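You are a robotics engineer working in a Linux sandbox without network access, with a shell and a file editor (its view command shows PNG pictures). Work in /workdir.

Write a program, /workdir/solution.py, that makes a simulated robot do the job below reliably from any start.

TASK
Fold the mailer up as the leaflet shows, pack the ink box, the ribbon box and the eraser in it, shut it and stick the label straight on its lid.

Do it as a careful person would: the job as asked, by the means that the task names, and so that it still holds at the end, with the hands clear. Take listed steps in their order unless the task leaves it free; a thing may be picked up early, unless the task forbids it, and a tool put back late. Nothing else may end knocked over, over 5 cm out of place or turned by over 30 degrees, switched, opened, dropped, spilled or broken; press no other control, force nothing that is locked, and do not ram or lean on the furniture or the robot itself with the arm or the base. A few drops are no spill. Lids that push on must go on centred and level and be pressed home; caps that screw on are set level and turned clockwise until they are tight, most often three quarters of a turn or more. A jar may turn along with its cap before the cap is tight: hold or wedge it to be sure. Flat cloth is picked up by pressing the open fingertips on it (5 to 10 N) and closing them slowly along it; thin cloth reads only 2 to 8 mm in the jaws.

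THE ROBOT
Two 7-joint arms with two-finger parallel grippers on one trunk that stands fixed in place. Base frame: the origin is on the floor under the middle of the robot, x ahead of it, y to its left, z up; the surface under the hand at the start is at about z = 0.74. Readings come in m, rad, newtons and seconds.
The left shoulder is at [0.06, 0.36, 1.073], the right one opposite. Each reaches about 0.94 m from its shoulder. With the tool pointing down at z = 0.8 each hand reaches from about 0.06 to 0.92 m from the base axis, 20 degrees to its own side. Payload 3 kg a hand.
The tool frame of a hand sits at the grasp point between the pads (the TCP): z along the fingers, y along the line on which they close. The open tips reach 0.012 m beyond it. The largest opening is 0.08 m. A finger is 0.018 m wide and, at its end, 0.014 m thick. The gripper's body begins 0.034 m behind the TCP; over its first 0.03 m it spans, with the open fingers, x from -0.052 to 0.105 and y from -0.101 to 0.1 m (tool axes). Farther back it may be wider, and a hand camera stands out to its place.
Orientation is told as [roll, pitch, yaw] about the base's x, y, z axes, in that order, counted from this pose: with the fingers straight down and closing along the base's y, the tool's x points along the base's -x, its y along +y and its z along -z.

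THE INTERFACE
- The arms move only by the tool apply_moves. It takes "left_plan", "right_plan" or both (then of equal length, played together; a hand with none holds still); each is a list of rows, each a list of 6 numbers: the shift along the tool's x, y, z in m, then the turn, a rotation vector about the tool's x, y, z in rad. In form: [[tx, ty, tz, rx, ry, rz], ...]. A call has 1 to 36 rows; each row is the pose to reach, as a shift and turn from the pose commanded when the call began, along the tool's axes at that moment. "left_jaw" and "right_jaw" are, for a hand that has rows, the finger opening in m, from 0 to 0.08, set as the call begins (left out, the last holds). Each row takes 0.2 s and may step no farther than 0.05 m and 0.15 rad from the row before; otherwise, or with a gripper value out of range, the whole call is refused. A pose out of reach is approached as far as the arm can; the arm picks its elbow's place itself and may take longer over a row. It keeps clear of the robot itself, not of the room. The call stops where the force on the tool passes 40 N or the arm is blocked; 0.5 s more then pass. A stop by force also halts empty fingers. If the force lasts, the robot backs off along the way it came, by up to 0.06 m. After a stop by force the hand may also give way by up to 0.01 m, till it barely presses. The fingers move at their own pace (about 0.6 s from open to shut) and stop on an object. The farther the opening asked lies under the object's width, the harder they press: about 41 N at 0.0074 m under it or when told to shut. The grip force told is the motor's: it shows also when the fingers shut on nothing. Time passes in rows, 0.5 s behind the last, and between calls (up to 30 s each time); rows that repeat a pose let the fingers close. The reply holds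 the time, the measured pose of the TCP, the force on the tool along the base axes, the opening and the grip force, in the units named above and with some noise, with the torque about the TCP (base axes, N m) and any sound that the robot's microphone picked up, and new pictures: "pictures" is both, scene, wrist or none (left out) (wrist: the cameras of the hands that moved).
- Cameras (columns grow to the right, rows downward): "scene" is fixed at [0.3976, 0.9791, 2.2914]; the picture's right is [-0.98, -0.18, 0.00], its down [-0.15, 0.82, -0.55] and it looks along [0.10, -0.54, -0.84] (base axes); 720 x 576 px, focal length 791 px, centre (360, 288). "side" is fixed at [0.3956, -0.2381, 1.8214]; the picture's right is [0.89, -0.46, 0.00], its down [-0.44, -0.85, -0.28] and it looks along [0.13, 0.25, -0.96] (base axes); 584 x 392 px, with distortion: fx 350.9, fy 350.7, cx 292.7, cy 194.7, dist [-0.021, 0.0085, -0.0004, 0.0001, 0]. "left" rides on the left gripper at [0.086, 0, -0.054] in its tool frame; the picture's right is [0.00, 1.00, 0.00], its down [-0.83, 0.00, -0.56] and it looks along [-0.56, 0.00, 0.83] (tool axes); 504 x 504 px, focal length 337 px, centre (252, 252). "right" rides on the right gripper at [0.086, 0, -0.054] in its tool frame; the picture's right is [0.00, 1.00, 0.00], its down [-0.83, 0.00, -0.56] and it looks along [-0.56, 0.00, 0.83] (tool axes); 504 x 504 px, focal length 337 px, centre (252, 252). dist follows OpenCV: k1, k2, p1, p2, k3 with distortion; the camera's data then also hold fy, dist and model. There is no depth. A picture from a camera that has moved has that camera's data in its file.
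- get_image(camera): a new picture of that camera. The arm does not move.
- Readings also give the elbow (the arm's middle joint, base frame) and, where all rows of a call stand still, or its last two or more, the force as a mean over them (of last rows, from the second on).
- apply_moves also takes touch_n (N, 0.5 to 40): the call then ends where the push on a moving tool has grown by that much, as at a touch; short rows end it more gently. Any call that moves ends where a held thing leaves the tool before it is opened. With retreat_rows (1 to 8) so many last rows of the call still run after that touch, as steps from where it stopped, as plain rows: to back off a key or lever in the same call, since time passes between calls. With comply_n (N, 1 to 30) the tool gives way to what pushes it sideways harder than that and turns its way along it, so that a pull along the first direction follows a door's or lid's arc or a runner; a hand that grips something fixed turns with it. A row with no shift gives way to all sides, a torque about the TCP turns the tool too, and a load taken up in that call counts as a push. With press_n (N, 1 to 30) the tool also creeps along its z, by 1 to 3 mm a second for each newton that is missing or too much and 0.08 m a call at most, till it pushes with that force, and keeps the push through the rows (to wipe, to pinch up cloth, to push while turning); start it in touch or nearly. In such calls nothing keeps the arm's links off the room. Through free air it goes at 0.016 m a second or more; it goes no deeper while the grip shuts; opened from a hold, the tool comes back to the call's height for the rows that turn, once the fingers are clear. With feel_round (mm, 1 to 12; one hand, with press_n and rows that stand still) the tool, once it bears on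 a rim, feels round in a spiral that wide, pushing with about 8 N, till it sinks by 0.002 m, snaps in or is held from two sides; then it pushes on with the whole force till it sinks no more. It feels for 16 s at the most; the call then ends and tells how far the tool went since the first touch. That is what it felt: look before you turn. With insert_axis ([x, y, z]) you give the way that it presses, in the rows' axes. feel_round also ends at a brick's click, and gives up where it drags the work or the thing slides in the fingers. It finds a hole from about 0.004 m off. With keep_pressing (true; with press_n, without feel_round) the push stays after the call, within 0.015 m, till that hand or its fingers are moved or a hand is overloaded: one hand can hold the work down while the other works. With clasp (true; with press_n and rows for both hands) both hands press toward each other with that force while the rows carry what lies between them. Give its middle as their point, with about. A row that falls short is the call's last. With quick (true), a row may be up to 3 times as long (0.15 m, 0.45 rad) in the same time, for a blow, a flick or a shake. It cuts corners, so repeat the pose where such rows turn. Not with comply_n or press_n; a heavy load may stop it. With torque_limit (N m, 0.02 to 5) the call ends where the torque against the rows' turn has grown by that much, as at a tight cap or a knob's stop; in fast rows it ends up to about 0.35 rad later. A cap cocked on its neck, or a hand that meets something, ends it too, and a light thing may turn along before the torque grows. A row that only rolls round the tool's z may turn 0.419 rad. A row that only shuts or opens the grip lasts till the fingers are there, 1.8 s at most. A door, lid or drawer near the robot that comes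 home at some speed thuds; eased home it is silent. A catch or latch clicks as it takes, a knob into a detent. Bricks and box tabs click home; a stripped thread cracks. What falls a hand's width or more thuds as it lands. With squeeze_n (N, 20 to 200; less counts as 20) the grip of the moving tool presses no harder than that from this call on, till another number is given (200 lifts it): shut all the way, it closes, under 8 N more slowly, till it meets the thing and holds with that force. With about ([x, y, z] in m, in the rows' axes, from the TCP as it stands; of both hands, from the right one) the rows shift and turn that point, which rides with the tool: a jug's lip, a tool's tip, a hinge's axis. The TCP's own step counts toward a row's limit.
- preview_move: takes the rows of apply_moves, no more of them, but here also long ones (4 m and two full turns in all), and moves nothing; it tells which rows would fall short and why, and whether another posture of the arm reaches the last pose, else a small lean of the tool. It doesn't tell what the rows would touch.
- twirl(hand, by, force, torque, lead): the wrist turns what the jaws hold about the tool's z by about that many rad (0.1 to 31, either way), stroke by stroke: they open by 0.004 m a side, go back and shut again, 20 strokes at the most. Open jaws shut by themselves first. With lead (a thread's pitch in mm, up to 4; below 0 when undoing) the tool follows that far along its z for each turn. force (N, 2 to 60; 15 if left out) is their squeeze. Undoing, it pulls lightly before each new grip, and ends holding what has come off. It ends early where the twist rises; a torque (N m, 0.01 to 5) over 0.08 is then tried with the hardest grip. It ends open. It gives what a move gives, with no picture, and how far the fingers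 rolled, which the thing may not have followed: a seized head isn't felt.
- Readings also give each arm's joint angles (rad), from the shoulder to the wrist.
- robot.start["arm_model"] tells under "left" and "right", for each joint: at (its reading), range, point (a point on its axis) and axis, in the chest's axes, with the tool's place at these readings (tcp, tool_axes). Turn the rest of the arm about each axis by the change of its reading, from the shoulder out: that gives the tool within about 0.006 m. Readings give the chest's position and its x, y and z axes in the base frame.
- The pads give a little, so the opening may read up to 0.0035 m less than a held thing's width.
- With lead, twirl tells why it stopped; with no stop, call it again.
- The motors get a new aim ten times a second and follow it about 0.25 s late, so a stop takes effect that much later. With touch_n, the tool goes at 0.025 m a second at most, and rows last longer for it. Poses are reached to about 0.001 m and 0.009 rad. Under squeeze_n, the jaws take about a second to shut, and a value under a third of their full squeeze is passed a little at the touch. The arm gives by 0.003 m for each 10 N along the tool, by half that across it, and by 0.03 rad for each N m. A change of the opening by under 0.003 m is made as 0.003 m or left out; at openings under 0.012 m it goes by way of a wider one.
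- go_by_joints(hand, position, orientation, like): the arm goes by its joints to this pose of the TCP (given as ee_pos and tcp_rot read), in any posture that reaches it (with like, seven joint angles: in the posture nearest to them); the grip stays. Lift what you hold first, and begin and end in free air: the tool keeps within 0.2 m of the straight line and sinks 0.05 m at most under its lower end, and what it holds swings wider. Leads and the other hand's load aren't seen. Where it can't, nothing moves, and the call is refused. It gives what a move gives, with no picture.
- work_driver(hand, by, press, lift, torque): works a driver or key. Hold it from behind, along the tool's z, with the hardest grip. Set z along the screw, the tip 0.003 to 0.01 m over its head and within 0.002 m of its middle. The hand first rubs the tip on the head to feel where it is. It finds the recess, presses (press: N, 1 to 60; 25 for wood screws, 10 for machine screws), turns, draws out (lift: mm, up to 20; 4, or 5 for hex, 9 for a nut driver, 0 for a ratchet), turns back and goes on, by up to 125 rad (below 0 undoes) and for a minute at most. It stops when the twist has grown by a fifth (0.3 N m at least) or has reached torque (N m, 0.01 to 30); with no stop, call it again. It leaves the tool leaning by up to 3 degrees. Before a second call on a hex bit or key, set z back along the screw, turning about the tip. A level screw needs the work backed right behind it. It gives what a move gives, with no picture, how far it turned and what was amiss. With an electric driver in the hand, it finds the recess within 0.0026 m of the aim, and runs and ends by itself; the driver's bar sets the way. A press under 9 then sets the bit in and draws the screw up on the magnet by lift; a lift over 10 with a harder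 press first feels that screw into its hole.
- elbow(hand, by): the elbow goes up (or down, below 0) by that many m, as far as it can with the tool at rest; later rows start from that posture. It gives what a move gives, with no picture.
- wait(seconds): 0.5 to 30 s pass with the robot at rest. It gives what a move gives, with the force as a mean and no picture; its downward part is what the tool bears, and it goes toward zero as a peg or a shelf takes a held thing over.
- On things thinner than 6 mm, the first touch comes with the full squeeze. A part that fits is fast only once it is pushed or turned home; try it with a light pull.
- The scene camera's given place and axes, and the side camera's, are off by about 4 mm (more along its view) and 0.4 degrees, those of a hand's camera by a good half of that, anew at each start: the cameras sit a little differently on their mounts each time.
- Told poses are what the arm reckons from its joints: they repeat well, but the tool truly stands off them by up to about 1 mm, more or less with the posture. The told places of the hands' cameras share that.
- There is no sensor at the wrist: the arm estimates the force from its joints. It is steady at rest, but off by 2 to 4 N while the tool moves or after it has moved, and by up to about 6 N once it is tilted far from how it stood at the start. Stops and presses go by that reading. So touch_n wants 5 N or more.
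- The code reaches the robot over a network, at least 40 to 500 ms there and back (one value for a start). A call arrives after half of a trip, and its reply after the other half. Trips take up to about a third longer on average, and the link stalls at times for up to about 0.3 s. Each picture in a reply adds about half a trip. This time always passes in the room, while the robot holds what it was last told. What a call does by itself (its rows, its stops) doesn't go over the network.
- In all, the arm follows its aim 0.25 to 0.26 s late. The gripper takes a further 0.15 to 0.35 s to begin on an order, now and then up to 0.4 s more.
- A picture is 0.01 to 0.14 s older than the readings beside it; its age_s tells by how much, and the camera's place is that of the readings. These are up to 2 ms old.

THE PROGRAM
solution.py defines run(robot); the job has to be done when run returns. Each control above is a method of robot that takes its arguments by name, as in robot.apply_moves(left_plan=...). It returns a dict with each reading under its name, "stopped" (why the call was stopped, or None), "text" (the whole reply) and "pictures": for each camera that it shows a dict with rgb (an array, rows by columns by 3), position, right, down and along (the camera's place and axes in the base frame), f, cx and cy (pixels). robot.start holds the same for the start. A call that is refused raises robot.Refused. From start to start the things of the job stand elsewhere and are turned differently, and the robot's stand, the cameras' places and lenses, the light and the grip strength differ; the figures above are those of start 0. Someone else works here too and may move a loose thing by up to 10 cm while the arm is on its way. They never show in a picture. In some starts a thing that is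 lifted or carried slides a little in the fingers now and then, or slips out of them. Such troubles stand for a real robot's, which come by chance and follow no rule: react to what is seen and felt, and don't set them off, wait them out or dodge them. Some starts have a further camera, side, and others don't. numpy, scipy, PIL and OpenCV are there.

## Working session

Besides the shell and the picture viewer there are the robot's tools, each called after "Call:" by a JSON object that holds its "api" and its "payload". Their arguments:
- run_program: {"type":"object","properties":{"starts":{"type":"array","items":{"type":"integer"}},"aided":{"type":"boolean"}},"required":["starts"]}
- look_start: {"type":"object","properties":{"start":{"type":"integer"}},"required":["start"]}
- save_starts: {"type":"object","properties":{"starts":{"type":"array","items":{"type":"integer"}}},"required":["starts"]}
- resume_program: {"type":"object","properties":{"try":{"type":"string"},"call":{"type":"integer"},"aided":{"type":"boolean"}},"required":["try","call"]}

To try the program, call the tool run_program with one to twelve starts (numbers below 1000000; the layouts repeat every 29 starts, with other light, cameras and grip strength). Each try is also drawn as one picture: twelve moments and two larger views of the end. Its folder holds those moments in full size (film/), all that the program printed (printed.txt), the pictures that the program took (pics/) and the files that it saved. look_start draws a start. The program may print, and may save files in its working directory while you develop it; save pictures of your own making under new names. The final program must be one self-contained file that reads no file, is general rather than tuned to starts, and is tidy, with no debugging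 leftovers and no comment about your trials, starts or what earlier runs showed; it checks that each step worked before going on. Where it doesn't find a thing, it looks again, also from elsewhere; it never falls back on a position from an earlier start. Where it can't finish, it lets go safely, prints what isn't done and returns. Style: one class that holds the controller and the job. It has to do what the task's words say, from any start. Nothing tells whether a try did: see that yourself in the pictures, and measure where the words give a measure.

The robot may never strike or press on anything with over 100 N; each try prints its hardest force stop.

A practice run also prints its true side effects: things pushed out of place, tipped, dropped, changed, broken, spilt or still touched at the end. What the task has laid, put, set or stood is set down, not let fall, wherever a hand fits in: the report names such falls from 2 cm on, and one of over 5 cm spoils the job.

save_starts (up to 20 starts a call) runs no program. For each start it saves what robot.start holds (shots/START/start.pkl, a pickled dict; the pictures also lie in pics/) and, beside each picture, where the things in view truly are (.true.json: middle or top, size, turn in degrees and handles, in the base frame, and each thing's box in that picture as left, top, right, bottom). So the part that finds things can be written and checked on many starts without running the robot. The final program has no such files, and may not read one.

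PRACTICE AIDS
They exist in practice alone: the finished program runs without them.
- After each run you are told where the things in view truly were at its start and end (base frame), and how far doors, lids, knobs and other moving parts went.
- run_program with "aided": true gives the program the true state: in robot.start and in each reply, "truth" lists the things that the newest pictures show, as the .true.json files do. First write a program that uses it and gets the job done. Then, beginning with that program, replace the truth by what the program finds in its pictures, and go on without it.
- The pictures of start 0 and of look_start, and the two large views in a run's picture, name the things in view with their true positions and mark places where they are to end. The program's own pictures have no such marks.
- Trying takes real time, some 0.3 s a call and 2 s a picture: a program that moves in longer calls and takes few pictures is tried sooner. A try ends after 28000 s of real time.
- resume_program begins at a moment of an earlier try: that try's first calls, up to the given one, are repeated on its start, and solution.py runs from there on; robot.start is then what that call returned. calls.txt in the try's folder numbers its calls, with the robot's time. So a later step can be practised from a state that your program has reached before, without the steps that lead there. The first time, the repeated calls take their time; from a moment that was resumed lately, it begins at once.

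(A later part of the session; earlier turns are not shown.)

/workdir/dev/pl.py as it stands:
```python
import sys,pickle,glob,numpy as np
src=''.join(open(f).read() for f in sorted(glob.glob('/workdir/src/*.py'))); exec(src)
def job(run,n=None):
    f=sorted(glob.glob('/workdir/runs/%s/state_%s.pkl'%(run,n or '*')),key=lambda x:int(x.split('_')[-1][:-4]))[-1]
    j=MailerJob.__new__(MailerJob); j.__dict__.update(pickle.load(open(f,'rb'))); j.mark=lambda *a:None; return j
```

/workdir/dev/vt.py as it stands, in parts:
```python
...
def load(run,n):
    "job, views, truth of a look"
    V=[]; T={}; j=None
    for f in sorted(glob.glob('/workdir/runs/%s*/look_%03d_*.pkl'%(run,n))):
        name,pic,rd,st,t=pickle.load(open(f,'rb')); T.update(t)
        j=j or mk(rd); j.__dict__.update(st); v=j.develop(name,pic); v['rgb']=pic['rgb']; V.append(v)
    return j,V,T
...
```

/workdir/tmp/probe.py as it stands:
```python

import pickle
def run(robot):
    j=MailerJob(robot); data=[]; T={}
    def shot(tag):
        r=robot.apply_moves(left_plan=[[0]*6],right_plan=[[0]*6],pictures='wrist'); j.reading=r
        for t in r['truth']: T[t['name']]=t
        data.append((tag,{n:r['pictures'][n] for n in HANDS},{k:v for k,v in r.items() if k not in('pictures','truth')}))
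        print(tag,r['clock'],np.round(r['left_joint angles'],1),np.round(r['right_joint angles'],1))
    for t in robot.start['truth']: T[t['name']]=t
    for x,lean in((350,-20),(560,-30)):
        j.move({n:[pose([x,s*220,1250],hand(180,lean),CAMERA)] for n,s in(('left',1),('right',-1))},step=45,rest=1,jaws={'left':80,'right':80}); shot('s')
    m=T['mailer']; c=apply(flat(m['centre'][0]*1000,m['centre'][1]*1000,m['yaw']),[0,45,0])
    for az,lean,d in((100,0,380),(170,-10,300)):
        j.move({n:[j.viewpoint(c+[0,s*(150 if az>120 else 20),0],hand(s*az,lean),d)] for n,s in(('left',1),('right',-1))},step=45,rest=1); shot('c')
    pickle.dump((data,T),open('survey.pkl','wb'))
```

```bash
cd /workdir; cat src/d_table.py; cat src/a_head.py | head -120
```

```text
    # ---------------------------------------------------------------- the table

    @staticmethod
    def cells(points):
        """The map's column and row at these points."""
        return (np.asarray(points)[..., 1::-1] - GRID[0, 0, 1::-1]) / CELL

    def lookup(self, chart, points):
        column, row = np.moveaxis(np.round(self.cells(points)).astype(int), -1, 0)
        return chart[row.clip(0, chart.shape[0] - 1), column.clip(0, chart.shape[1] - 1)]

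    @staticmethod
    def distances(mask):
        """The distance of each cell from the mask, negative inside it."""
        mask = np.uint8(mask)
        return CELL * (cv2.distanceTransform(1 - mask, cv2.DIST_L2, 5) - cv2.distanceTransform(mask, cv2.DIST_L2, 5))

    def footprint(self, places):
        """The cells that the flat blank covers in any of these frames."""
        mask = np.zeros(GRID.shape[:2], np.uint8)
        for place in places:
            for name in PANELS:
                self.paint(mask, self.cells(self.panel_corners({name: place}, name, 0)))
        return mask

    def item_outline(self, item):
        length, width, _ = ITEMS[item]
        return apply(self.items[item],
                     corners(np.linspace(-length, length, 5) / 2, np.linspace(-width, width, 3) / 2, [0]))

    def overview(self, shift=0):
        """Views of the whole table from above."""
        views = []
        for x, y, lean in ((400, 280, -28), (540, 150, -20)):
            for name in self.in_turn(shift):
                self.travel(name, pose([x, shift - y * SIGN[name], 1250], hand(180, lean), CAMERA), jaw=80)
            views += self.look()
        return views

    def find_blank(self, views):
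        """Locates the flat blank anywhere on the table."""
        pixels = [self.project(view, GRID) for view in views]
        seen = sum(self.sample(view['clear'], at) for view, at in zip(views, pixels))
        card = sum(self.sample((2 * view['card'] - 1) * view['clear'], at) for view, at in zip(views, pixels))
        card = (card / np.maximum(seen, 1)).astype(np.float32)
        best, middle = -np.inf, 56
        for yaw in range(0, 360, 4):
            template = self.footprint([flat(*GRID[middle, middle, :2], yaw)])[:2 * middle + 1, :2 * middle + 1]
            score = cv2.filter2D(card, -1, template / template.sum(), borderType=cv2.BORDER_CONSTANT)
            if score.max() > best:
                best, self.base = score.max(), flat(*GRID.reshape(-1, 3)[score.argmax(), :2], yaw)
        if best < 0.5:
            return False
        for name in HANDS:
            own = [view for view in views if view['hand'] == name]
            frames = self.panel_frames(self.base, self.angle)
            tints = np.concatenate([view['tint'][cv2.erode(self.silhouette(view, frames) & view['clear'],
                                                           np.ones((15, 15), np.uint8)) > 0] for view in own])
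            if len(tints) > 500:
                self.brown[name] = np.median(tints, axis=0)
            for view in own:
                view['card'] = self.cardness(view)
        self.fit(views, windows=(12, 12, 8, 8))
        return True

    def chart(self, views):
        """Maps the table's near edge, the distance from things that must not be touched, and the distance
        from where the table is not free."""
        bare = np.zeros(GRID.shape[:2], np.uint8)
        for view in views:
            neutral = np.linalg.norm(cv2.blur(view['tint'], (5, 5)), axis=2) < 0.04
            light = view['light'] / np.median(view['light'][neutral & (view['clear'] > 0)])
            even = cv2.morphologyEx(np.log(light), cv2.MORPH_GRADIENT, np.ones((3, 3), np.uint8)) < 0.12
            mask = np.uint8(neutral & even & (light > 0.5) & (light < 1.4)) & view['clear']
            _, labels, stats, _ = cv2.connectedComponentsWithStats(cv2.erode(mask, np.ones((5, 5), np.uint8)),
                                                                   connectivity=4)
            mask = np.uint8((stats[:, cv2.CC_STAT_AREA] > 2500)[labels] & (labels > 0))
            bare |= self.sample(cv2.dilate(mask, np.ones((7, 7), np.uint8)), self.project(view, GRID))
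        loose = self.footprint([self.base])
        for item in self.items:
            self.paint(loose, self.cells(self.item_outline(item)))
        free = bare | cv2.dilate(loose, np.ones((7, 7), np.uint8))
        share = free[:, abs(GRID[0, :, 1]) < 450].mean(1) - 0.65
        first = np.cumsum(share[GRID[:, 0, 0] < 550][::-1])[::-1].argmax()
        self.edge = GRID[first, 0, 0]
        free[:first + 2] = 1
        blocked = cv2.morphologyEx(1 - free, cv2.MORPH_OPEN, np.ones((4, 4), np.uint8))
        _, regions = cv2.connectedComponents(1 - blocked, connectivity=4)
        blocked = regions != self.lookup(regions, self.base[:3, 3])
        blocked[GRID[..., 0] < 150] = True
        self.room = self.distances(blocked)
        self.footing = self.distances(blocked | (GRID[..., 0] < self.edge))

    def survey(self):
        """Finds the flat blank, the items and the free table; looks from elsewhere if one is missing."""
        for shift in (0, 90, -90):
            views = self.overview(shift)
            found = {item: self.find_item(views, item) for item in ITEMS}
            if self.find_blank(views) and all(place is not None for place in found.values()):
                self.items, self.label = found, self.spot_label(views)
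                return self.chart(views)
        raise RuntimeError('the blank and the three items were not all found')

    def rim(self, places):
        """Points along the flat blank's edge for each of the places (x, y, yaw)."""
        contour = max(cv2.findContours(self.footprint([flat(500, 0, 0)]), cv2.RETR_EXTERNAL, cv2.CHAIN_APPROX_NONE)[0],
                      key=len)[::3, 0]
        return self.spread(GRID[contour[:, 1], contour[:, 0], :2] - (500, 0), places)

    @staticmethod
    def spread(points, places):
        """The mailer's points (x, y) in the world for each of the places (x, y, yaw)."""
        x, y, yaw = np.moveaxis(np.asarray(places, float)[..., None], -2, 0)
        u, v = np.transpose(points)
        return np.stack([x + u * cos(yaw) - v * sin(yaw), y + u * sin(yaw) + v * cos(yaw)], -1)

    def work_place(self):
        """Where to fold: lid away from the robot, the hands' sweep clear, the front wall on the table."""
        places = corners(np.arange(330, 600, 5), np.arange(-40, 180, 5), [-90])
        zone = np.array(WORK_ZONE + [(-x, y) for x, y in WORK_ZONE[::-1]])
        zone = np.linspace(zone, np.roll(zone, 1, 0), 12).reshape(-1, 2)
        zone = np.r_[zone, 0.8 * zone, 0.6 * zone]
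        clearance = self.lookup(self.room, self.spread(zone, places)).min(1)
        cost = (np.maximum(15 - clearance, 0) / 2) ** 2 + (np.maximum(self.edge + 140 - places[:, 0], 0) / 3) ** 2
        cost += (((places[:, :2] - (470, 20)) / (25, 40)) ** 2).sum(1)
        return places[cost.argmin()].astype(float)

    def route(self, goal):
        """Places that take the blank to the goal: slide, turn about its middle, slide."""
        middle = [(0, 45)]
        start = np.array([*self.base[:2, 3], heading(self.base)])
        ends = self.spread(middle, [start, goal])[:, 0]
        pivots = np.r_[ends, corners(np.arange(self.edge + 90, 720, 20), np.arange(-160, 280, 20))]
        short = wrap(goal[2] - start[2])
        best, lowest = None, np.inf
        for turn in (short, short - 360 * np.sign(short)):
            steps = np.linspace(0, 1, 2 + int(abs(turn) / 5))
            yaws = start[2] + turn * np.r_[np.zeros(12), steps, np.ones(12)]
            centres = np.concatenate([np.linspace(ends[0], pivots, 12, endpoint=False), [pivots] * len(steps),
                                      np.linspace(pivots, ends[1], 13)[1:]]).swapaxes(0, 1)
            routes = np.dstack([centres - self.spread(middle, np.c_[0 * yaws, 0 * yaws, yaws])[:, 0],
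                                np.broadcast_to(yaws, centres.shape[:2])])
            clearance = self.lookup(self.room, self.rim(routes)).min(2)
            cost = (np.maximum(25 - clearance, 0) ** 2).sum(1) + 2 * abs(turn)
            cost += np.linalg.norm(np.diff(centres, axis=1), axis=2).sum(1)
            if cost.min() < lowest:
                best, lowest = routes[cost.argmin()], cost.min()
        moving = np.r_[True, abs(np.diff(best, axis=0)).max(1) > 1e-6]
        return best[moving]

    def swept(self, route):
        """The distance from all that the blank and the fingers will pass over or that the lid will screen off."""
        mask = self.footprint([flat(*place) for place in route])
        for zone in (LOW_ZONE, BEHIND_LID):
            self.paint(mask, self.cells(self.spread(zone + [(-x, y) for x, y in zone], route[-1])))
        return self.distances(mask)

    def comfort(self, name, target):
        """How far (mm or degrees) a pose with the fingers about down is from the limits of reach and of the wrist."""
        offset = (apply(target, (0, 0, -WRIST)) - SHOULDER[name])[:2]
        twist = self.twist(name, target) + SIGN[name] * np.degrees(np.arctan2(offset[1], offset[0]))
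        return min(795 - np.linalg.norm(offset), self.wrist_room(name, raised(target, 25)), 290 - twist, twist)

    def clearance(self, target):
        """How far the hand's outline is from things that must not be touched; the tray is one, once it stands."""
        outline = apply(target, HAND_OUTLINE)
        beyond = abs(apply(np.linalg.inv(self.base), outline)[:, :2] - (0, 35)) - (115, 90)
        return min(self.lookup(self.room, outline).min(), beyond.max(1).min() if self.angle['back'] > 45 else np.inf)

    def pins(self, route):
        """Fingertip poses in two opposite corners between ear and side flap, and how many places of the route
        they can take the blank through."""
        frames = [flat(*place) for place in route]
        options = []
        for across, along in ((1, 1), (1, -1), (-1, 1), (-1, -1)):
            choices = {}
            for name in HANDS:
                corner = SIGN[name] * np.array([across, along, 0])
                choices[name] = []
                for azimuth, lean in corners((0, 90, 180, 270), (0, 20)):
                    half = np.array([14, 9, 0] if azimuth % 180 else [9, 14, 0])
                    notch = pose(corner * (137, 53.5, 0) + (0, 0, 1.9), rot('y', -corner[0] * lean))
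                    pin = notch @ pose(corner * half, hand(azimuth))
                    path = [frame @ pin for frame in frames]
                    margins = [min(self.clearance(target), self.comfort(name, target),
                                   -SIGN[name] * (target[1, 3] - frame[1, 3]) - 20)
                               for target, frame in zip(path, frames)]
                    margins = np.minimum.accumulate(margins)
                    jumps = abs(np.diff([self.twist(name, target) for target in path],
                                        prepend=self.twist(name, path[0])))
                    margins[np.cumsum(jumps > 90) > 0] = -1
                    choices[name].append((margins, lean, pin, corner))
            for left in choices['left']:
                for right in choices['right']:
                    count = int((np.minimum(left[0], right[0]) > 0).sum())
                    ease = min(left[0][max(count - 1, 0)], 40) + min(right[0][max(count - 1, 0)], 40)
                    strain = sum(abs(self.twist(name, frames[count // 2] @ pin) - 150) / 200 + lean
                                 for name, (_, lean, pin, _) in zip(HANDS, (left, right)))
                    options.append((count + ease / 10 - strain, count, {'left': left[2:], 'right': right[2:]}))
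        return max((option for option in options if option[1] > 1), key=lambda option: option[0],
                   default=(0, 0, None))[1:]

    def slide_blank(self, route):
        """Cages the blank between two shut fingertips and takes it along the route as far as the arms allow."""
        count, pins = self.pins(route)
        if not count:
            raise RuntimeError('no room to take hold of the blank')
        outside = {name: pose(corner * 9) @ pin for name, (pin, corner) in pins.items()}
        for name in HANDS:
            self.travel(name, self.base @ raised(outside[name], 90), jaw=0)
        expected = self.base
        if self.fit(self.look(), calibrate=True) < 0.5 or np.linalg.norm((self.base - expected)[:2, 3]) > 15:
            return
        self.settle({name: self.base @ raised(outside[name], 6) for name in HANDS})
        self.move({name: [self.base @ outside[name]] for name in HANDS}, step=1)
        self.move({name: [self.base @ pin] for name, (pin, _) in pins.items()}, step=4)
        frames = [flat(*place) for place in route[1:count]]
        self.move({name: [frame @ pin for frame in frames] for name, (pin, _) in pins.items()}, step=12, turn=3, rest=2)
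        self.move({name: [frames[-1] @ outside[name], frames[-1] @ raised(outside[name], 10)]
                   for name in HANDS}, step=6)

    # ---------------------------------------------------------------- the items

    def grip_pose(self, name, item, place, anyhow=False):
        """The roomiest way to take the item, were it in this place: the margin, the pose and the span in the jaws.
        For packing it is taken upright by its width; `anyhow`, the eraser may be taken from any side and aslant."""
        length, width, _ = ITEMS[item]
        others = [self.item_outline(other) for other in self.items if other != item]
        ways, options = [(azimuth, 0, shift) for azimuth in (0, 180) for shift in (0, 12)], []
        if anyhow and item == 'eraser':
            ways += [(azimuth, lean, 0) for azimuth in (0, 180, 90, 270) for lean in (0, 20, 30)]
        for azimuth, lean, shift in ways:
            span = length if azimuth % 180 else width
            target = place @ pose([0, 0, 6 + lean / 12], hand(azimuth, -lean), (-shift, 0, 0))
            fingers = apply(target, corners((-9, 9), np.array([-1, 1]) * (min(span + 22, 80) / 2 + 14), [0]))
            gap = min(np.linalg.norm((fingers[:, None] - other)[..., :2], axis=2).min() for other in others)
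            margin = min(self.clearance(target), self.clearance(target @ pose([0, 0, -3 * lean])),
                         self.comfort(name, target), gap - 8, 20)
            cost = shift / 3 + lean / 2 + 6 * (span == length) + abs(self.twist(name, target) - 150) / 60
            options.append((margin - cost + 30 * (margin >= 3), margin, target, span))
        return max(options, key=lambda option: option[0])[1:]

    def leeway(self, name, item, start, bearing, distance):
        """The margin that a hand has as it shifts the item this way from the pose `start`, and then in taking it."""
        place, there = self.items[item], pose([*polar(distance, bearing), 0])
        others = np.array([self.items[other][:2, 3] for other in self.items if other != item])
        return min(self.grip_pose(name, item, there @ place)[0], self.lookup(self.footing, (there @ place)[:3, 3]) - 45,
                   *(min(self.comfort(name, end), self.lookup(self.room, apply(end, HAND_OUTLINE)).min())
                     for end in (start, there @ start)),
                   np.linalg.norm(others - place[:2, 3] - polar(distance + 40, bearing), axis=1).min() - 90)

    def drag(self, name, item):
        """Draws an item that can't be gripped where it lies to where it can, with the shut fingertips on its top."""
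        place, options = self.items[item], []
        for bearing, distance, azimuth, lean in corners(*SHIFTS, (90, 180, 270), (20, 30)):
            way = np.array([cos(bearing), sin(bearing), 0])
            turn = rot('z', bearing) @ rot('y', lean) @ hand(azimuth - bearing)
            top = pose(place[:3, 3] - 11 * way + (0, 0, ITEMS[item][2] + 4), turn)
            low = min(apply(top, HAND_OUTLINE)[:, 2].min() - TABLE - 20, 0)
            cost = (distance + abs(azimuth - 180) + lean) / 10 - low
            options.append((self.leeway(name, item, top, bearing, distance) - cost, top, pose(distance * way)))
        _, top, there = max(options, key=lambda option: option[0])
        self.travel(name, raised(top, 12), height=210, jaw=0)
        self.lead('right')
        self.feel(name, (0, 0, -1), 7, first=11, stiffness=2.5, limit=25)
        self.move({name: [there @ self.aim[name]]}, step=6, rest=2)
        self.lift(name, 70)
        self.items[item] = there @ place

    def shift(self, name, item):
        """Takes an item as it can be taken and sets it down nearby, where it can be taken for packing."""
        grip, options = self.pick(name, item, anyhow=True), []
        if grip is not None:
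            for bearing, distance in corners(*SHIFTS):
                there = pose([*polar(distance, bearing), 0]) @ self.aim[name]
                margin = min(self.grip_pose(name, item, there @ np.linalg.inv(grip))[0], self.clearance(there))
                options.append((margin + self.leeway(name, item, self.aim[name], bearing, distance) - distance / 10,
                                there))
            self.set_down(name, item, grip, max(options, key=lambda option: option[0])[1], 12)
        self.let_go(name)

    def set_down(self, name, item, grip, there, lift):
        self.glide(name, [raised(self.aim[name], lift), raised(there, lift), raised(there, 8)], step=20)
        self.move({name: [raised(there, 0.5)]}, step=3, touch_n=6)
        self.items[item] = there @ np.linalg.inv(grip)

    def pick(self, name, item, anyhow=False):
        """Takes the item from the table. Returns the hand's pose in the item's frame, or None if it wasn't caught."""
        for _ in range(4):
            if self.grip_pose(name, item, self.items[item], anyhow=True)[0] < 3:
                self.drag(name, item)
            elif self.grip_pose(name, item, self.items[item], anyhow)[0] < 3:
                self.shift(name, item)
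            _, target, _ = self.grip_pose(name, item, self.items[item], anyhow)
            self.travel(name, raised(target, 85), height=210 if self.angle['back'] > 45 else 110, jaw=80)
            expected, found = self.items[item], self.find_item(self.look([name]), item)
            if found is None:
                return None
            self.items[item] = found
            if np.linalg.norm((found - expected)[:2, 3]) < 20:
                break
        _, target, span = self.grip_pose(name, item, self.items[item], anyhow)
        if abs(wrap(heading(target) - heading(self.aim[name]))) > 20:
            self.travel(name, raised(target, 85))
        self.settle({name: raised(target, 25)}, jaw=min(span + 22, 80))
        if self.move({name: [target]}, step=5, touch_n=7) and self.aim[name][2, 3] > TABLE + 12:
            return None
        self.move({name: [target]}, rest=5, jaw=0)
        return np.linalg.inv(self.items[item]) @ target if self.holds(name, span) else None

    def holds(self, name, span):
        return abs(1000 * self.reading[name + '_opening'] - span) < 7

    def let_go(self, name, play=12):
        """Opens the jaws a little, draws the fingers out along their length and lifts the hand."""
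        self.move({name: [self.aim[name]]}, rest=4, jaw=min(round(1000 * self.reading[name + '_opening']) + play, 80))
        clear = self.aim[name] @ pose([0, 0, -50])
        self.glide(name, [clear, at_least(clear, self.aim[name][2, 3] - TABLE + 70)], step=20)

    def park(self, item, swept):
        """Sets an item down where nothing will pass."""
        name = self.packer(item)
        self.withdraw(PARTNER[name])
        grip = self.pick(name, item, anyhow=True)
        if grip is not None:
            here = self.aim[name]
            spots = GRID[::2, ::2].reshape(-1, 3)
            radius = np.linalg.norm(spots[:, :2] - SHOULDER[name][:2], axis=1)
            cost = np.linalg.norm(spots[:, :2] - here[:2, 3], axis=1) + 2 * np.maximum(abs(radius - 500) - 130, 0)
            cost += 40 * np.maximum(60 - self.lookup(swept, spots), 0)
            cost += 40 * np.maximum(65 - self.lookup(self.footing, spots), 0)
            for other in self.items.keys() - {item}:
                cost += 40 * np.maximum(105 - np.linalg.norm(spots[:, :2] - self.items[other][:2, 3], axis=1), 0)
            outline = apply(here, HAND_OUTLINE) - here[:3, 3]
            cost += 20 * np.maximum(20 - self.lookup(self.room, spots[:, None] + outline).min(1), 0)
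            ways = np.linspace(here[:3, 3], spots, 10)[1:, :, None]
            blocked = self.lookup(self.room, ways + outline).min((0, 2)) < 0
            best = (cost + 150 * blocked).argmin()
            there = pose([*spots[best, :2], here[2, 3]], here[:3, :3])
            self.set_down(name, item, grip, there, 90 if blocked[best] else 26)
        self.let_go(name)

    def make_room(self):
        """Clears the items away and brings the blank to the place for folding."""
        goal = None
        for _ in range(10):
            self.persist(self.survey)
            wanted = self.work_place()
            if goal is None or abs(wanted - goal).max() > 30:
                goal = wanted
            arrived = abs(self.base[:2, 3] - goal[:2]).max() < 10 and abs(wrap(heading(self.base) - goal[2])) < 3
            route = self.route(goal)
            swept = self.swept(route)
            margin = 0 if arrived else 12
            crowding = [item for item in ITEMS if self.lookup(swept, self.item_outline(item)).min() < margin]
            if arrived and not crowding:
                return
            for item in crowding:
                self.attempt(lambda: self.park(item, swept))
            if not crowding:
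                self.attempt(lambda: self.slide_blank(route))
        raise RuntimeError('the blank could not be brought to a clear place')

"""Folds the mailer, packs it, shuts it and labels it.

Lengths are in mm and angles in degrees. A hand's pose is a 4x4 matrix with the tool's axes
and its origin between the fingertips. The mailer's frame has its origin under the middle of
the base panel, y toward the lid and z up.
"""
import re

import cv2
import numpy as np
from scipy.optimize import least_squares
from scipy.spatial.transform import Rotation

TABLE = 740.0
TIP = 12.0
PIXEL = 0.5
HANDS = ('left', 'right')
SIGN = {'left': -1, 'right': 1}
PARTNER = {'left': 'right', 'right': 'left'}
SHOULDER = {name: np.array([60, -360 * sign, 1073]) for name, sign in SIGN.items()}
WRIST = 219
DOWN = np.diag([1.0, -1.0, -1.0])
CAMERA = np.array([86.0, 0.0, -54.0 - TIP])
CAMERA_AXIS = np.array([-0.56, 0.0, 0.83])

CARD = 3.0
# name: parent, direction away from the hinge, the hinge's place in that direction, outline when flat
MIDDLE_PANELS = {
    'base': (None, None, None, [(93.3, -51.5), (93.3, 51.5)]),
    'front': ('base', (0, -1), 51.5, [(90, -107.5), (90, -51.5)]),
    'back': ('base', (0, 1), 51.5, [(90, 51.5), (90, 108.3)]),
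    'lid': ('back', (0, 1), 108.3, [(82, 108.3), (82, 208)]),
    'tuck': ('lid', (0, 1), 208, [(76.5, 208), (76.5, 236), (74.5, 244.5), (70, 250.5), (62, 255.5), (54, 257)]),
}
EAR = [(90, 54), (132.5, 54), (136, 58), (136, 89), (113, 103.5), (90, 105)]
SIDE_PANELS = {
    'front ear': ('front', 90, [(x, -y) for x, y in EAR]),
    'back ear': ('back', 90, EAR),
    'wing': ('lid', 82, [(82, 110), (90, 111.5), (99, 116), (108, 123.5), (120, 138), (128.5, 152), (128.5, 183),
                         (82, 199)]),
    'outer': ('base', 93.3, [(93.3, -52.5), (150.4, -52.5), (150.4, 52.5), (93.3, 52.5)]),
    'ridge': ('outer', 150.4, [(150.4, -48.5), (157.1, -48.5), (157.1, 48.5), (150.4, 48.5)]),
    'inner': ('ridge', 157.1, [(157.1, -48.3), (210, -45.7), (210, 45.7), (157.1, 48.3)]),
}
PANELS = {name: (parent, out, hinge, np.array(half + [(-x, y) for x, y in half[::-1]]))
          for name, (parent, out, hinge, half) in MIDDLE_PANELS.items()}
PANELS.update({f'{side} {name}': (parent if parent in MIDDLE_PANELS else f'{side} {parent}', (sign, 0), hinge,
                                  np.array(outline) * [sign, 1])
               for side, sign in SIGN.items() for name, (parent, hinge, outline) in SIDE_PANELS.items()})
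HINGES = list(PANELS)[1:]
ITEMS = {'ink box': (72, 44, 18), 'ribbon box': (76, 40, 17), 'eraser': (66, 30, 17)}
# item: its place (x, y) in the tray, and the roll and height of the fingertips that lay it there
SLOTS = {'ink box': (-40, 4, 12, 15), 'ribbon box': (42, 4, -12, 15), 'eraser': (2, 8, 0, 21)}
# The bearings and distances by which an item that lies awkwardly may be shifted.
SHIFTS = range(0, 360, 30), (50, 80, 110, 140)
FEEDER = 59
# The bright and dark patches of the feeder, seen from above: weight, span across the label, span along it.
FEEDER_SHADES = [(1, (-26, 26), (-36, 36)), (0.4, (-28, 28), (54, 76)), (-0.4, (-30, 30), (-56, -47)),
                 (-0.5, (36, 43), (-5, 45)), (-0.5, (-43, -36), (-5, 45))]
AIR = (560, -300, TABLE + 230)

CELL = 5
GRID = np.array([[(x, y, TABLE) for y in range(-700, 750, CELL)] for x in range(100, 1050, CELL)])
# What the hands sweep while they fold, in the mailer's frame: near the table, and lower than an item.
WORK_ZONE = [(90, -135), (305, -50), (305, 20), (250, 200), (125, 305), (25, 315)]
LOW_ZONE = [(90, -140), (280, -50), (280, 20), (150, 200), (40, 290)]
BEHIND_LID = [(170, 100), (170, 400)]
HAND_OUTLINE = np.array([(x, y, -44) for x in (-26, 0, 26) for y in np.linspace(-102, 102, 9)]
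                        + [(x, y, -55) for x in (-53, 65, 106) for y in (-19, 19)])


def cos(degrees):
    return np.cos(np.radians(degrees))


def sin(degrees):
    return np.sin(np.radians(degrees))


def spin(vector):
    """The turn given by a rotation vector in rad."""
    return cv2.Rodrigues(np.asarray(vector, float))[0]


def rot(axis, degrees):
    """The turn about the axis 'x', 'y' or 'z'."""
    return spin(np.radians(degrees) * np.eye(3)['xyz'.index(axis)])


def pose(point, turn=np.eye(3), at=(0, 0, 0)):
    """The pose with this turn whose own point `at` lies at `point`."""
    matrix = np.eye(4)
    matrix[:3, :3] = turn
    matrix[:3, 3] = np.asarray(point, float) - turn @ np.asarray(at, float)
    return matrix


def hand(azimuth, lean=0, roll=0):
    """Fingers down, camera toward `azimuth`; the body leans that way and rolls to its left."""
    return rot('z', azimuth) @ rot('y', lean) @ rot('x', -roll) @ DOWN


def flat(x, y, yaw):
    """A frame on the table."""
    return pose([x, y, TABLE], rot('z', yaw))


def polar(radius, degrees, across=0):
    """The point at `radius` along a ray and `across` behind it (clockwise)."""
    return np.array([radius * cos(degrees) + across * sin(degrees), radius * sin(degrees) - across * cos(degrees)])


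def raised(target, height):
    return pose([0, 0, height]) @ target


def at_least(target, height):
    """The pose, raised to this height over the table if it is lower."""
    return raised(target, max(TABLE + height - target[2, 3], 0))
```

```bash
cd /workdir; ls runs/129_start176 | head -30; grep -n "" runs/129_start176/calls.txt | sed -n '325,333p;383,392p' | cut -c1-400; grep -E '^\[(325|326|329|330|331|332|333|383|384|387|388|389|390|396)\]' runs/129_start176/log.txt | cut -c1-700
```

```text
calls.txt
film
film.png
log.txt
look_005_left.pkl
look_005_right.pkl
look_010_left.pkl
look_010_right.pkl
look_016_right.pkl
look_029_left.pkl
look_029_right.pkl
look_034_left.pkl
look_034_right.pkl
look_039_left.pkl
look_039_right.pkl
look_051_left.pkl
look_051_right.pkl
look_057_left.pkl
look_057_right.pkl
look_063_left.pkl
look_063_right.pkl
look_077_left.pkl
look_077_right.pkl
look_082_left.pkl
look_082_right.pkl
look_090_left.pkl
look_093_left.pkl
look_099_right.pkl
look_103_right.pkl
look_108_left.pkl
325:325 686.6 s apply_moves
326:326 689.8 s apply_moves
327:327 692.4 s apply_moves
328:328 693.5 s apply_moves
329:329 695.1 s apply_moves
330:330 698.3 s apply_moves
331:331 699.9 s apply_moves
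332:332 704.8 s apply_moves
333:333 707.2 s apply_moves
383:383 810.4 s apply_moves
384:384 813.6 s apply_moves
385:385 816.1 s apply_moves
386:386 817.3 s apply_moves
387:387 818.9 s apply_moves
388:388 822.9 s apply_moves
389:389 825.9 s apply_moves
390:390 826.6 s apply_moves
391:391 829.5 s apply_moves
392:392 831.3 s apply_moves
[325] 687s fly.glide L(-232.4,-1.9,30.4) F(-1,-0,-0) o3.4 q0.0,-0.2,-0.0 M(-0,1,2 y1 t0) back=88 front=91 Rbe=89 Rfe=89 Ri=89 Ro=90 Rr=90
[326] 690s fold_inner.bite L(-211.7,-22.4,2.9) F(-1,-1,4) o3.4 q-0.1,-0.1,-0.2 M(-0,1,2 y1 t0) front=91 Lfe=76 Rbe=89 Rfe=89 Ri=89 Ro=90 Rr=90
[329] 695s feel.nudge L(-227.8,-21.7,1.1) F(-7,-0,-0) o2.7 q-0.1,-0.1,-0.2 M(-0,1,2 y1 t0) back=88 front=90 Rbe=89 Rfe=89 Ri=89 Ro=90 Rr=90
[330] 698s fold_side.fold_inner L(-213.3,-9.2,3.2) F(-0,-2,-2) o3.4 q-0.2,-0.5,-0.1 M(9,3,2 y-1 t0) back=88 front=91 Rbe=89 Rfe=89 Ri=89 Ro=90 Rr=90 STOP stopped in row 4 (right hand): the force on the tool passed its limit at 41 N (the readings are from after the
[331] 700s fold_side.fold_inner R(67.7,-49.5,23.4) F(8,-0,16) o2.7 q0.3,-0.2,0.1 M(3,4,2 y-1 t0) back=88 front=90 Rbe=89 Rfe=89 Ri=89 Ro=90 Rr=90
[332] 705s fold_side.fold_inner L(-229.1,-22.5,25.2) F(-0,-1,-2) o3.4 q0.0,-1.2,0.0 M(1,3,2 y-0 t0) back=88 front=90 Rbe=89 Rfe=89 Ri=89 Ro=90 Rr=90
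[333] 707s fold_side.fold_inner L(-234.3,-22.0,2.0) F(-1,1,0) o3.4 q-0.1,-1.6,-0.0 M(1,3,2 y-0 t0) back=88 front=90 Rbe=89 Rfe=89 Ri=89 Ro=90 Rr=90
[383] 810s fly.glide L(-232.7,0.0,30.4) F(-3,-2,-2) o4.2 q0.0,-0.7,0.0 M(-1,-0,2 y1 t0) back=88 front=90 Rbe=89 Rfe=89 Ri=90 Ro=90 Rr=90
[384] 814s fold_inner.bite L(-212.9,-22.4,3.2) F(-2,-0,6) o4.2 q-0.5,-0.9,-0.2 M(-1,-0,2 y1 t0) front=90 Lfe=75 Rbe=89 Rfe=89 Ri=90 Ro=90 Rr=90
[387] 819s feel.nudge L(-228.9,-22.1,1.6) F(-11,-1,-2) o3.4 q-0.5,-0.9,-0.2 M(-1,1,2 y1 t0) back=88 front=90 Rbe=89 Rfe=89 Ri=90 Ro=90 Rr=90
[388] 823s fold_side.fold_inner L(-209.4,-22.1,43.4) F(-8,-2,4) o3.4 q0.4,-0.7,0.1 M(-0,1,2 y1 t0) front=90 Lfe=75 Li=36 Lr=12 Rbe=89 Rfe=89 Ri=90 Ro=90 Rr=90 | left hand out of reach, approached as far as the arm can: row 17 (row 17: the arm would meet the robot's body; short by 0.003 m and 0.0 rad)
[389] 826s recover.let_go L(-213.8,-21.7,44.2) F(-10,-2,11) o21.3 q0.4,-0.7,0.0 M(-0,1,2 y1 t0) front=90 Lfe=75 Li=53 Lr=1 Rbe=89 Rfe=89 Ri=90 Ro=90 Rr=90
[390] 827s let_go.glide L(-213.8,-21.7,44.2) F(-12,-2,14) o21.3 q0.4,-0.7,0.0 M(-0,1,2 y1 t0) front=90 Lfe=75 Li=53 Lr=1 Rbe=89 Rfe=89 Ri=90 Ro=90 Rr=90 | left hand out of reach, approached as far as the arm can: row 1 (row 1: the arm would meet the robot's body; short by 0.016 m and 0.0 rad)
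[396] 837s travel.glide L(-211.5,-21.8,43.5) F(-2,-1,-1) o79.4 q0.4,-0.7,0.0 M(10,1,1 y1 t0) Lbe=77 Lfe=75 Li=25 Lr=1 lid=-27 Rr=90 tuck=-1 | left hand out of reach, approached as far as the arm can: row 1 (row 1: joint 4 at its end (1 is at the shoulder); short by 0.025 m and 0.0 rad)
```

```bash
cd /workdir; cat dev/mk.sh; cat dev/final.sh; ls dev; sed -n 1,200p dev/devtail.py 2>/dev/null | head -150; ls runs/129_start176/film
```

```text
#!/bin/bash
# usage: mk.sh 'python body of run(robot)'
cd /workdir; (cat src/*.py | sed '/^def run(robot)/,$d'; cat dev/stub.py dev/probe.py; echo "def run(robot):"; echo "$1" | sed 's/^/    /') > solution.py; python3 -m pyflakes solution.py 2>/dev/null; python3 -m py_compile solution.py
#!/bin/bash
# builds the stripped, self-contained solution.py
cd /workdir; cat src/*.py | grep -v 'self\.mark(' > solution.py; python3 -m pyflakes solution.py 2>/dev/null; python3 -m py_compile solution.py; grep -n 'ab(' solution.py | grep -v 'rub_lab\|_label(' ; wc -l solution.py
__pycache__
arms.py
chk.py
cols.py
dry.py
ed.py
final.sh
final_119.py
final_120.py
fk.py
ik.py
last.sh
layouts.py
lc.sh
lg.sh
lib.py
mk.sh
model.py
mont.py
n1.py
n2.py
n3.py
n4.py
n5.py
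n6.py
n7.py
n8.py
n8b.py
pl.py
post.py
probe.py
rect.py
steps.py
stub.py
t1.py
t2.py
t3.py
t4.py
t5.py
tops.py
vt.py
wrap.py
00_0s.png
01_39s.png
02_61s.png
03_95s.png
04_147s.png
05_207s.png
06_258s.png
07_360s.png
08_496s.png
09_650s.png
10_725s.png
11_844s.png
```

View /workdir/runs/129_start176/film/09_650s.png

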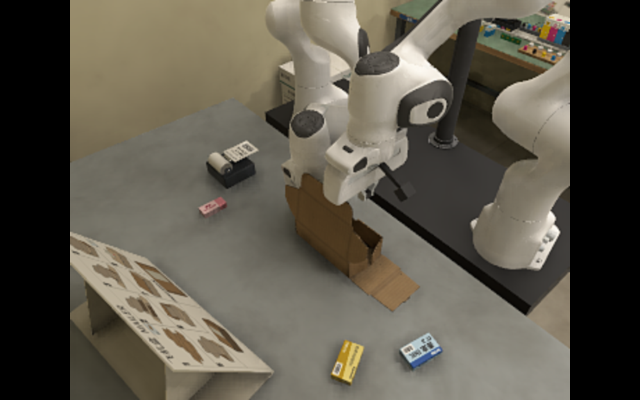

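```bash
cd /workdir; cat dev/stub.py; cat dev/probe.py | head -60; cat dev/dry.py
```

```text
# ======================= dev stub
import os, pickle, time, sys, traceback
SH={'mailer front wall':'front','mailer back wall':'back','mailer lid':'lid','mailer tuck flap':'tuck'}
for s_ in HANDS:
    for a_,b_ in(('front ear','front ear'),('back ear','back ear'),('outer wall','outer'),('wall top','ridge'),('inner wall','inner'),('lid wing','wing')): SH[f'mailer {s_} {a_}']=f'{s_} {b_}'
def ab(n): return n if ' ' not in n else n[0].upper()+''.join(w[0] for w in n.split()[1:])
class Spy:
    def __init__(s,r):
        s.r=r; s.start=r.start; s.Refused=r.Refused; s.n=0; s.T={}; s.now={}; s.job=None; s.f=open('log.txt','w'); s.up(r.start)
    def up(s,r):
        if 'truth' in r:
            s.now={t['name']:t for t in r['truth']}; s.moved=''
            for n in('mailer','label feeder',*ITEMS):
                if n in s.now and n in s.T:
                    d=1e3*(np.array(s.now[n]['centre'])-s.T[n]['centre'])
                    if np.linalg.norm(d)>(3 if n=='label feeder' else 14): s.moved+=f" MOVED {n} {d.round()} {wrap(s.now[n]['yaw']-s.T[n]['yaw']):.0f}"
            s.T.update(s.now)
    def line(s,r,names=HANDS):
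        j=s.job; o=''
        if 'left_ee_pos' not in r: return o
        B=np.eye(4) if j.base is None else np.linalg.inv(j.base)
        for h in names:
            R=Rotation.from_euler('xyz',r[h+'_tcp_rot']).as_matrix()@hand(180); p=apply(B,1e3*np.array(r[h+'_ee_pos'])+R[:,2]*TIP); F=B[:3,:3]@r.get(h+'_mean force',r[h+'_wrist_force'])
            o+=f" {h[0].upper()}({p[0]:.1f},{p[1]:.1f},{p[2]:.1f}) F({F[0]:.0f},{F[1]:.0f},{F[2]:.0f}) o{r[h+'_opening']*1e3:.1f}{'g%.0f'%r[h+'_grasp_force'] if s.both else ''} q{r[h+'_joint angles'][2]:.1f},{r[h+'_joint angles'][4]:.1f},{r[h+'_joint angles'][5]:.1f}"
        m=s.now.get('mailer')
        if m and j.base is not None:
            p=apply(B,1e3*np.array(m['centre'])); o+=f" M({p[0]:.0f},{p[1]:.0f},{p[2]:.0f} y{wrap(m['yaw']-heading(j.base)):.0f} t{m['tilt']})"
        t=s.now.get('label')
        if t and s.lab and j.label is not None:
            F=np.linalg.inv(j.label) if np.linalg.norm(1e3*np.array(t['centre'])-j.label[:3,3])<100 else B; p=apply(F,1e3*np.array(t['centre'])); o+=f" LAB({p[0]:.0f},{p[1]:.0f},{p[2]:.0f} y{wrap(t['yaw']+heading(F)):.0f} t{t['tilt']})"
        o+=' '+' '.join(f"{ab(SH[n])}={t['now']:.0f}" for n,t in sorted(s.now.items(),key=lambda x:SH.get(x[0],'')) if n in SH and abs(t['now'])>.7)
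        o+=getattr(s,'moved','')
        if r.get('stopped'): o+=' STOP '+r['stopped'][:110]
        for l in r['text'].split('\n'):
            if any(w in l for w in('heard','short','leant','out of reach')): o+=' | '+l[:160]
        return o
    check=told=lab=both=False
    def margin(s,a):
        hs=[h for h in HANDS if h+'_plan' in a]; j=s.job
        if len(hs)!=1: return ''
        h=hs[0]; rows=np.array(a[h+'_plan']); A=j.aim[h]; d=apply(j.aim[PARTNER[h]],(0,0,-100))-apply(A,rows[-1,:3]*1000+(0,0,-100)); d[2]=0
        if np.linalg.norm(d)>420 or abs(rows[:,:3]).max()<.008: return ''
        d=A[:3,:3].T@d/np.linalg.norm(d); o=''
        for m in(24,12):
            t=s.r.preview_move(**{h+'_plan':(rows+[*d*m/1000,0,0,0]).tolist()})['text']; s.n+=1
            if 'short by' not in t: break
            o=f' MARGIN<{m} '+re.search(r'row \d+: [^;]*',t).group(0)[:50]+f'/{len(rows)}'
        return o
    def __getattr__(s,k):
        fn=getattr(s.r,k)
        def call(**a):
            mg=s.margin(a) if k=='apply_moves' and s.check else ''
            r=fn(**a); s.n+=1; s.up(r); names=[h for h in HANDS if h+'_plan' in a or a.get('hand')==h]
            if k=='go_by_joints' and not s.told: s.told=True; s.f.write(r['text'][:300].replace('\n',' / ')+' ... '+r['text'][-200:].replace('\n',' / ')+'\n')
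            fr=[f.name for f in traceback.extract_stack() if f.filename==__file__ or f.filename.endswith('solution.py')]
            fr=[f for f in fr if f not in('run','call','move','go','wrapped','<module>','ensure','<lambda>','work')]
            if s.both: names=HANDS
            s.f.write(f"[{s.n}] {r.get('clock',0):.0f}s {'.'.join(fr[-2:])}{s.line(r,names)}{mg}\n"); s.f.flush(); return r
        return call
def dev(robot,stages,resume=None,check=False):
    spy=Spy(robot); spy.check=check; j=MailerJob(spy); spy.job=j
    if resume:
        import glob
        S=pickle.load(open(glob.glob('/workdir/runs/%s/state_%d.pkl'%resume)[0],'rb')); j.__dict__.update({k:v for k,v in S.items() if v is not None}); spy.n=resume[1]
    mf=open('marks.txt','w')
    sv=j.overview
    def overview(*a):
        V=sv(*a); pickle.dump(([{k:v for k,v in w.items() if k in('hand','told','f','cx','cy')} for w in V],spy.T),open('views_%d.pkl'%spy.n,'wb')); return V
    dv=j.develop
    def develop(name,pic):
        pickle.dump((name,pic,{k:v for k,v in j.reading.items() if k!='pictures'},{k:v for k,v in j.__dict__.items() if k in('base','angle','mount','grey','brown','items')},spy.now),open('look_%03d_%s.pkl'%(spy.n,name),'wb')); return dv(name,pic)
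    j.develop=develop
    def mark(tag):
        pickle.dump({k:v for k,v in j.__dict__.items() if k not in('robot','reading') and not callable(v)},open('state_%d.pkl'%spy.n,'wb'))
        print(f'[{spy.n}] {j.reading["clock"]:.0f}s',tag,spy.line(j.reading,()),flush=True,file=mf)
    fl=j.find_label
    def find_label(): spy.lab=True; fl()
    j.find_label=find_label
    en=j.ensure
    def ensure(*a,**k): en(*a,**k); mark('ok')
    j.ensure=ensure
    j.mark=mark; j.spy=lambda: spy
    for st in stages:
        try: (st(j) if callable(st) else eval('j.'+st))
        except RuntimeError as e: print('FAILED',st,e); mark('fail'); break
        mark(st if isinstance(st,str) else st.__name__)
ALL=['prepare()','raise_walls()','turn_ears_in()','roll_sides()','pack_items()','shut_lid()','stick_label()']
def dropper(j):
    where={'ink box':-58,'ribbon box':48,'eraser':38}; c=j.carry; done=set(); pk=j.pack; cur=[None]
    def pack(i): cur[0]=i; pk(i)
    def carry(name,way):
        i=cur[0]
        if i in done: return c(name,way)
        done.add(i); p=way[2].copy(); p[0,3]=where[i]; c(name,[*way[:2],p]); j.go(name,p,jaw=ITEMS[i][1]+8,rest=4); j.go(name,p,jaw=0,rest=4); j.go(name,*way[2:])
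    j.pack=pack; j.carry=carry
def crease(j): j.ensure(j.crease_front, lambda: j.inspect({'front': 86}, ['back','lid','tuck','left front ear','right front ear']) < 7)

def reachtest(j):
    j.withdraw('left'); j.withdraw('right')
    for (x,y) in ((239,-312),(230,-360),(220,-420)):
      b=np.degrees(np.arctan2(y+360,x-60)); o=''
      for lean in (25,30,35):
        for az in (0,-45,-90,-135,180,135):
            turn=rot('z',b)@rot('y',lean)@hand(az); top=pose([x-11*cos(b),y-11*sin(b),TABLE+21],turn); w=np.array([cos(b),sin(b),0])
            tw=(j.twist('right',j.aim['right'])+j.twist('right',top))/2
            path=[pose([480,-380,1000],hand(-tw)),pose(150*w+(0,0,150))@top,pose(40*w+(0,0,40))@top,top,pose(100*w)@top]
            t=j.robot.preview_move(right_plan=j.rows('right',path))['text']; m=re.search(r'row \d+: [^;]*',t)
            print(x,y,lean,az,'tw%.0f'%j.twist('right',top),m.group(0)[:90] if 'short by' in t else 'ok')
    for (x,y) in ((239,-312),(230,-360)):
        for az in (71,161,251):
            top=pose([x,y,TABLE+6],hand(az)); path=[pose([450,0,950],hand(az)),raised(top,85),top]
            t=j.robot.preview_move(left_plan=j.rows('left',path))['text']; m=re.search(r'row \d+: [^;]*',t)
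            print('left',x,y,az,m.group(0)[:90] if 'short by' in t else 'ok')
# offline dry run: least wrist room per step and hand for given work places
from pl import *
import traceback,collections
class Dry(MailerJob):
    def __init__(s,x,y,yaw=-90):
        s.base=flat(x,y,yaw); s.aim={n:pose([480,-380*SIGN[n],1040],hand(180)) for n in HANDS}; s.jaw={}; s.angle=dict.fromkeys(HINGES,0.); s.lead('right')
        s.reading={'text':'click',**{n+'_opening':0.004 for n in HANDS},**{n+'_wrist_force':[0,0,0] for n in HANDS}}; s.rec=collections.OrderedDict(); s.items={}; s.creased=set()
    def mark(s,*a): pass
    def measured(s,n): return s.aim[n]
    def holds(s,*a): return True
    def look(s,*a): return []
    def overlap(s,*a): return 0
    def note(s,n,P,tag=''):
        fr=[f.name for f in traceback.extract_stack() if f.filename=='<string>' and f.name not in('go','move','nudge','approach','travel','glide','settle','feel','hold_down','<module>','lift','bite','palm','let_go')]
        k=(fr[-1] if fr else '?')+tag+' '+n[0].upper(); s.rec[k]=min(s.rec.get(k,999),min(s.wrist_room(n,p) for p in P))
    def move(s,paths,step=30,turn=7,**k):
        for n,P in s.subdivide(paths,step,turn).items():
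            if P: s.note(n,P); s.aim[n]=P[-1]
        return False
    def travel(s,n,t,*a,**k): t=s.roomy(n,t); s.aim[n]=t
    def feel(s,n,d,f,first,**k): s.nudge(n,first*np.array(d)); return np.array([0,0,f])
    def all(s):
        s.fold_front(); s.angle['front']=66; s.fold_back(); s.angle['back']=60; s.crease_front(); s.angle['front']=85
        for n in HANDS: s.fold_ears(n)
        b=s.base
        for n in('right','left'): s.fold_side(n); s.base=b
        s.fold_lid_flaps(); s.shut(); return s.rec
if __name__=='__main__':
    P=[(355,80),(376,150),(365,30),(372,0),(415,170),(365,-40),(400,100),(440,135)]
    R=[Dry(*p).all() for p in P]; print(' '*20,*['%8s'%('%d,%d'%p) for p in P])
    for k in dict.fromkeys(k for r in R for k in r):
        if min(r.get(k,999) for r in R)<12: print('%-20s'%k,*['%8.0f'%r.get(k,999) for r in R])
```

```bash
cd /workdir/dev; sed -i 's/P=\[(355,80),(376,150),(365,30),(372,0),(415,170),(365,-40),(400,100),(440,135)\]/P=[(355,80),(365,90),(376,150),(365,30),(372,0),(415,170),(365,-40),(400,100),(440,135)]/; s/<12: print/<22: print/' dry.py; python3 dry.py; cd ..; python3 - <<'E'
import pickle,glob,numpy as np,re,collections
res=collections.defaultdict(list)
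for d in glob.glob('runs/*_start*'):
    run=int(d.split('/')[1].split('_')[0]); st=int(d.split('start')[1])
    if run<100: continue
    fs=sorted(glob.glob(d+'/state_*.pkl'),key=lambda f:int(re.search(r'state_(\d+)',f).group(1)))
    for f in fs:
        try: S=pickle.load(open(f,'rb'))
        except Exception as e: continue
        if S['angle']['front']>40:
            res[st%29].append((run,*np.round(S['base'][:2,3]).astype(int))); break
for k in sorted(res): print(k,[tuple(int(x) for x in r) for r in res[k]][-4:])
E
```

```text
                       355,80   365,90  376,150   365,30    372,0  415,170  365,-40  400,100  440,135
fold_front R               55       68      126       27       18      162        7       94      144
fold_back L                22       21      -11       67       95       10      125       39       49
crease_front L             40       40        9       85      113       32      141       59       71
fold_ears L                11       18        1       38       58       28       73       43       62
pinch_front L              24       25        6       65       89       27      113       47       64
fly R                      45       59      106       27       15      148        9       93      146
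fold_inner R               62       75      120       44       36      160       16      107      158
steady_back L              28       30       11       65       89       38      113       52       71
fly L                       8        8        8        8       20       15       32       22       48
fold_inner L               -4        3        7       19       36       43       48       34       69
fold_tuck R                63       77      131       34       19      171        8      108      161
0 [(117, 487, 50), (115, 480, 44), (116, 479, 44), (128, 481, 49)]
1 [(104, 378, 59), (117, 379, 54), (113, 372, 60)]
2 [(129, 360, 80), (108, 358, 80), (113, 364, 76), (103, 377, 98)]
3 [(104, 534, 140), (115, 539, 149), (116, 534, 144)]
4 [(104, 372, 1), (128, 375, -1), (108, 374, 4), (129, 377, -1)]
5 [(117, 378, 144), (116, 373, 144), (128, 373, 149), (128, 373, 145)]
6 [(108, 482, 124), (115, 477, 175), (116, 476, 164)]
7 [(114, 389, 40), (108, 382, 16), (129, 378, 24), (113, 385, 19)]
8 [(104, 454, 94), (115, 449, 88)]
9 [(108, 470, 54), (113, 462, 45)]
10 [(116, 485, 100), (115, 476, 79), (108, 484, 83)]
11 [(108, 483, 19), (116, 486, 20)]
12 [(115, 468, 90), (105, 477, 106), (108, 467, 84), (104, 466, 84)]
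13 [(108, 439, 26), (116, 438, 59)]
14 [(128, 444, 138), (113, 449, 139), (116, 444, 134), (115, 446, 136)]
15 [(108, 485, 19), (115, 488, 19)]
16 [(116, 463, 59), (111, 469, 59)]
17 [(111, 467, 45), (115, 466, 51)]
18 [(116, 472, 20), (111, 473, 20)]
19 [(129, 485, 19), (111, 491, 18), (117, 483, 18)]
20 [(117, 485, 73), (111, 488, 75)]
21 [(111, 453, 19), (117, 454, 19)]
22 [(113, 433, 17), (104, 436, 49), (108, 435, 24), (127, 455, 37)]
23 [(111, 458, 145), (117, 460, 150), (129, 458, 145)]
24 [(111, 367, 29), (129, 367, 30), (129, 365, 64), (113, 368, 24)]
25 [(117, 478, 20)]
26 [(116, 406, 170), (115, 412, 170), (128, 417, 175), (128, 417, 169)]
27 [(111, 377, 99), (113, 380, 104)]
28 [(113, 470, 76), (117, 464, 75)]
```

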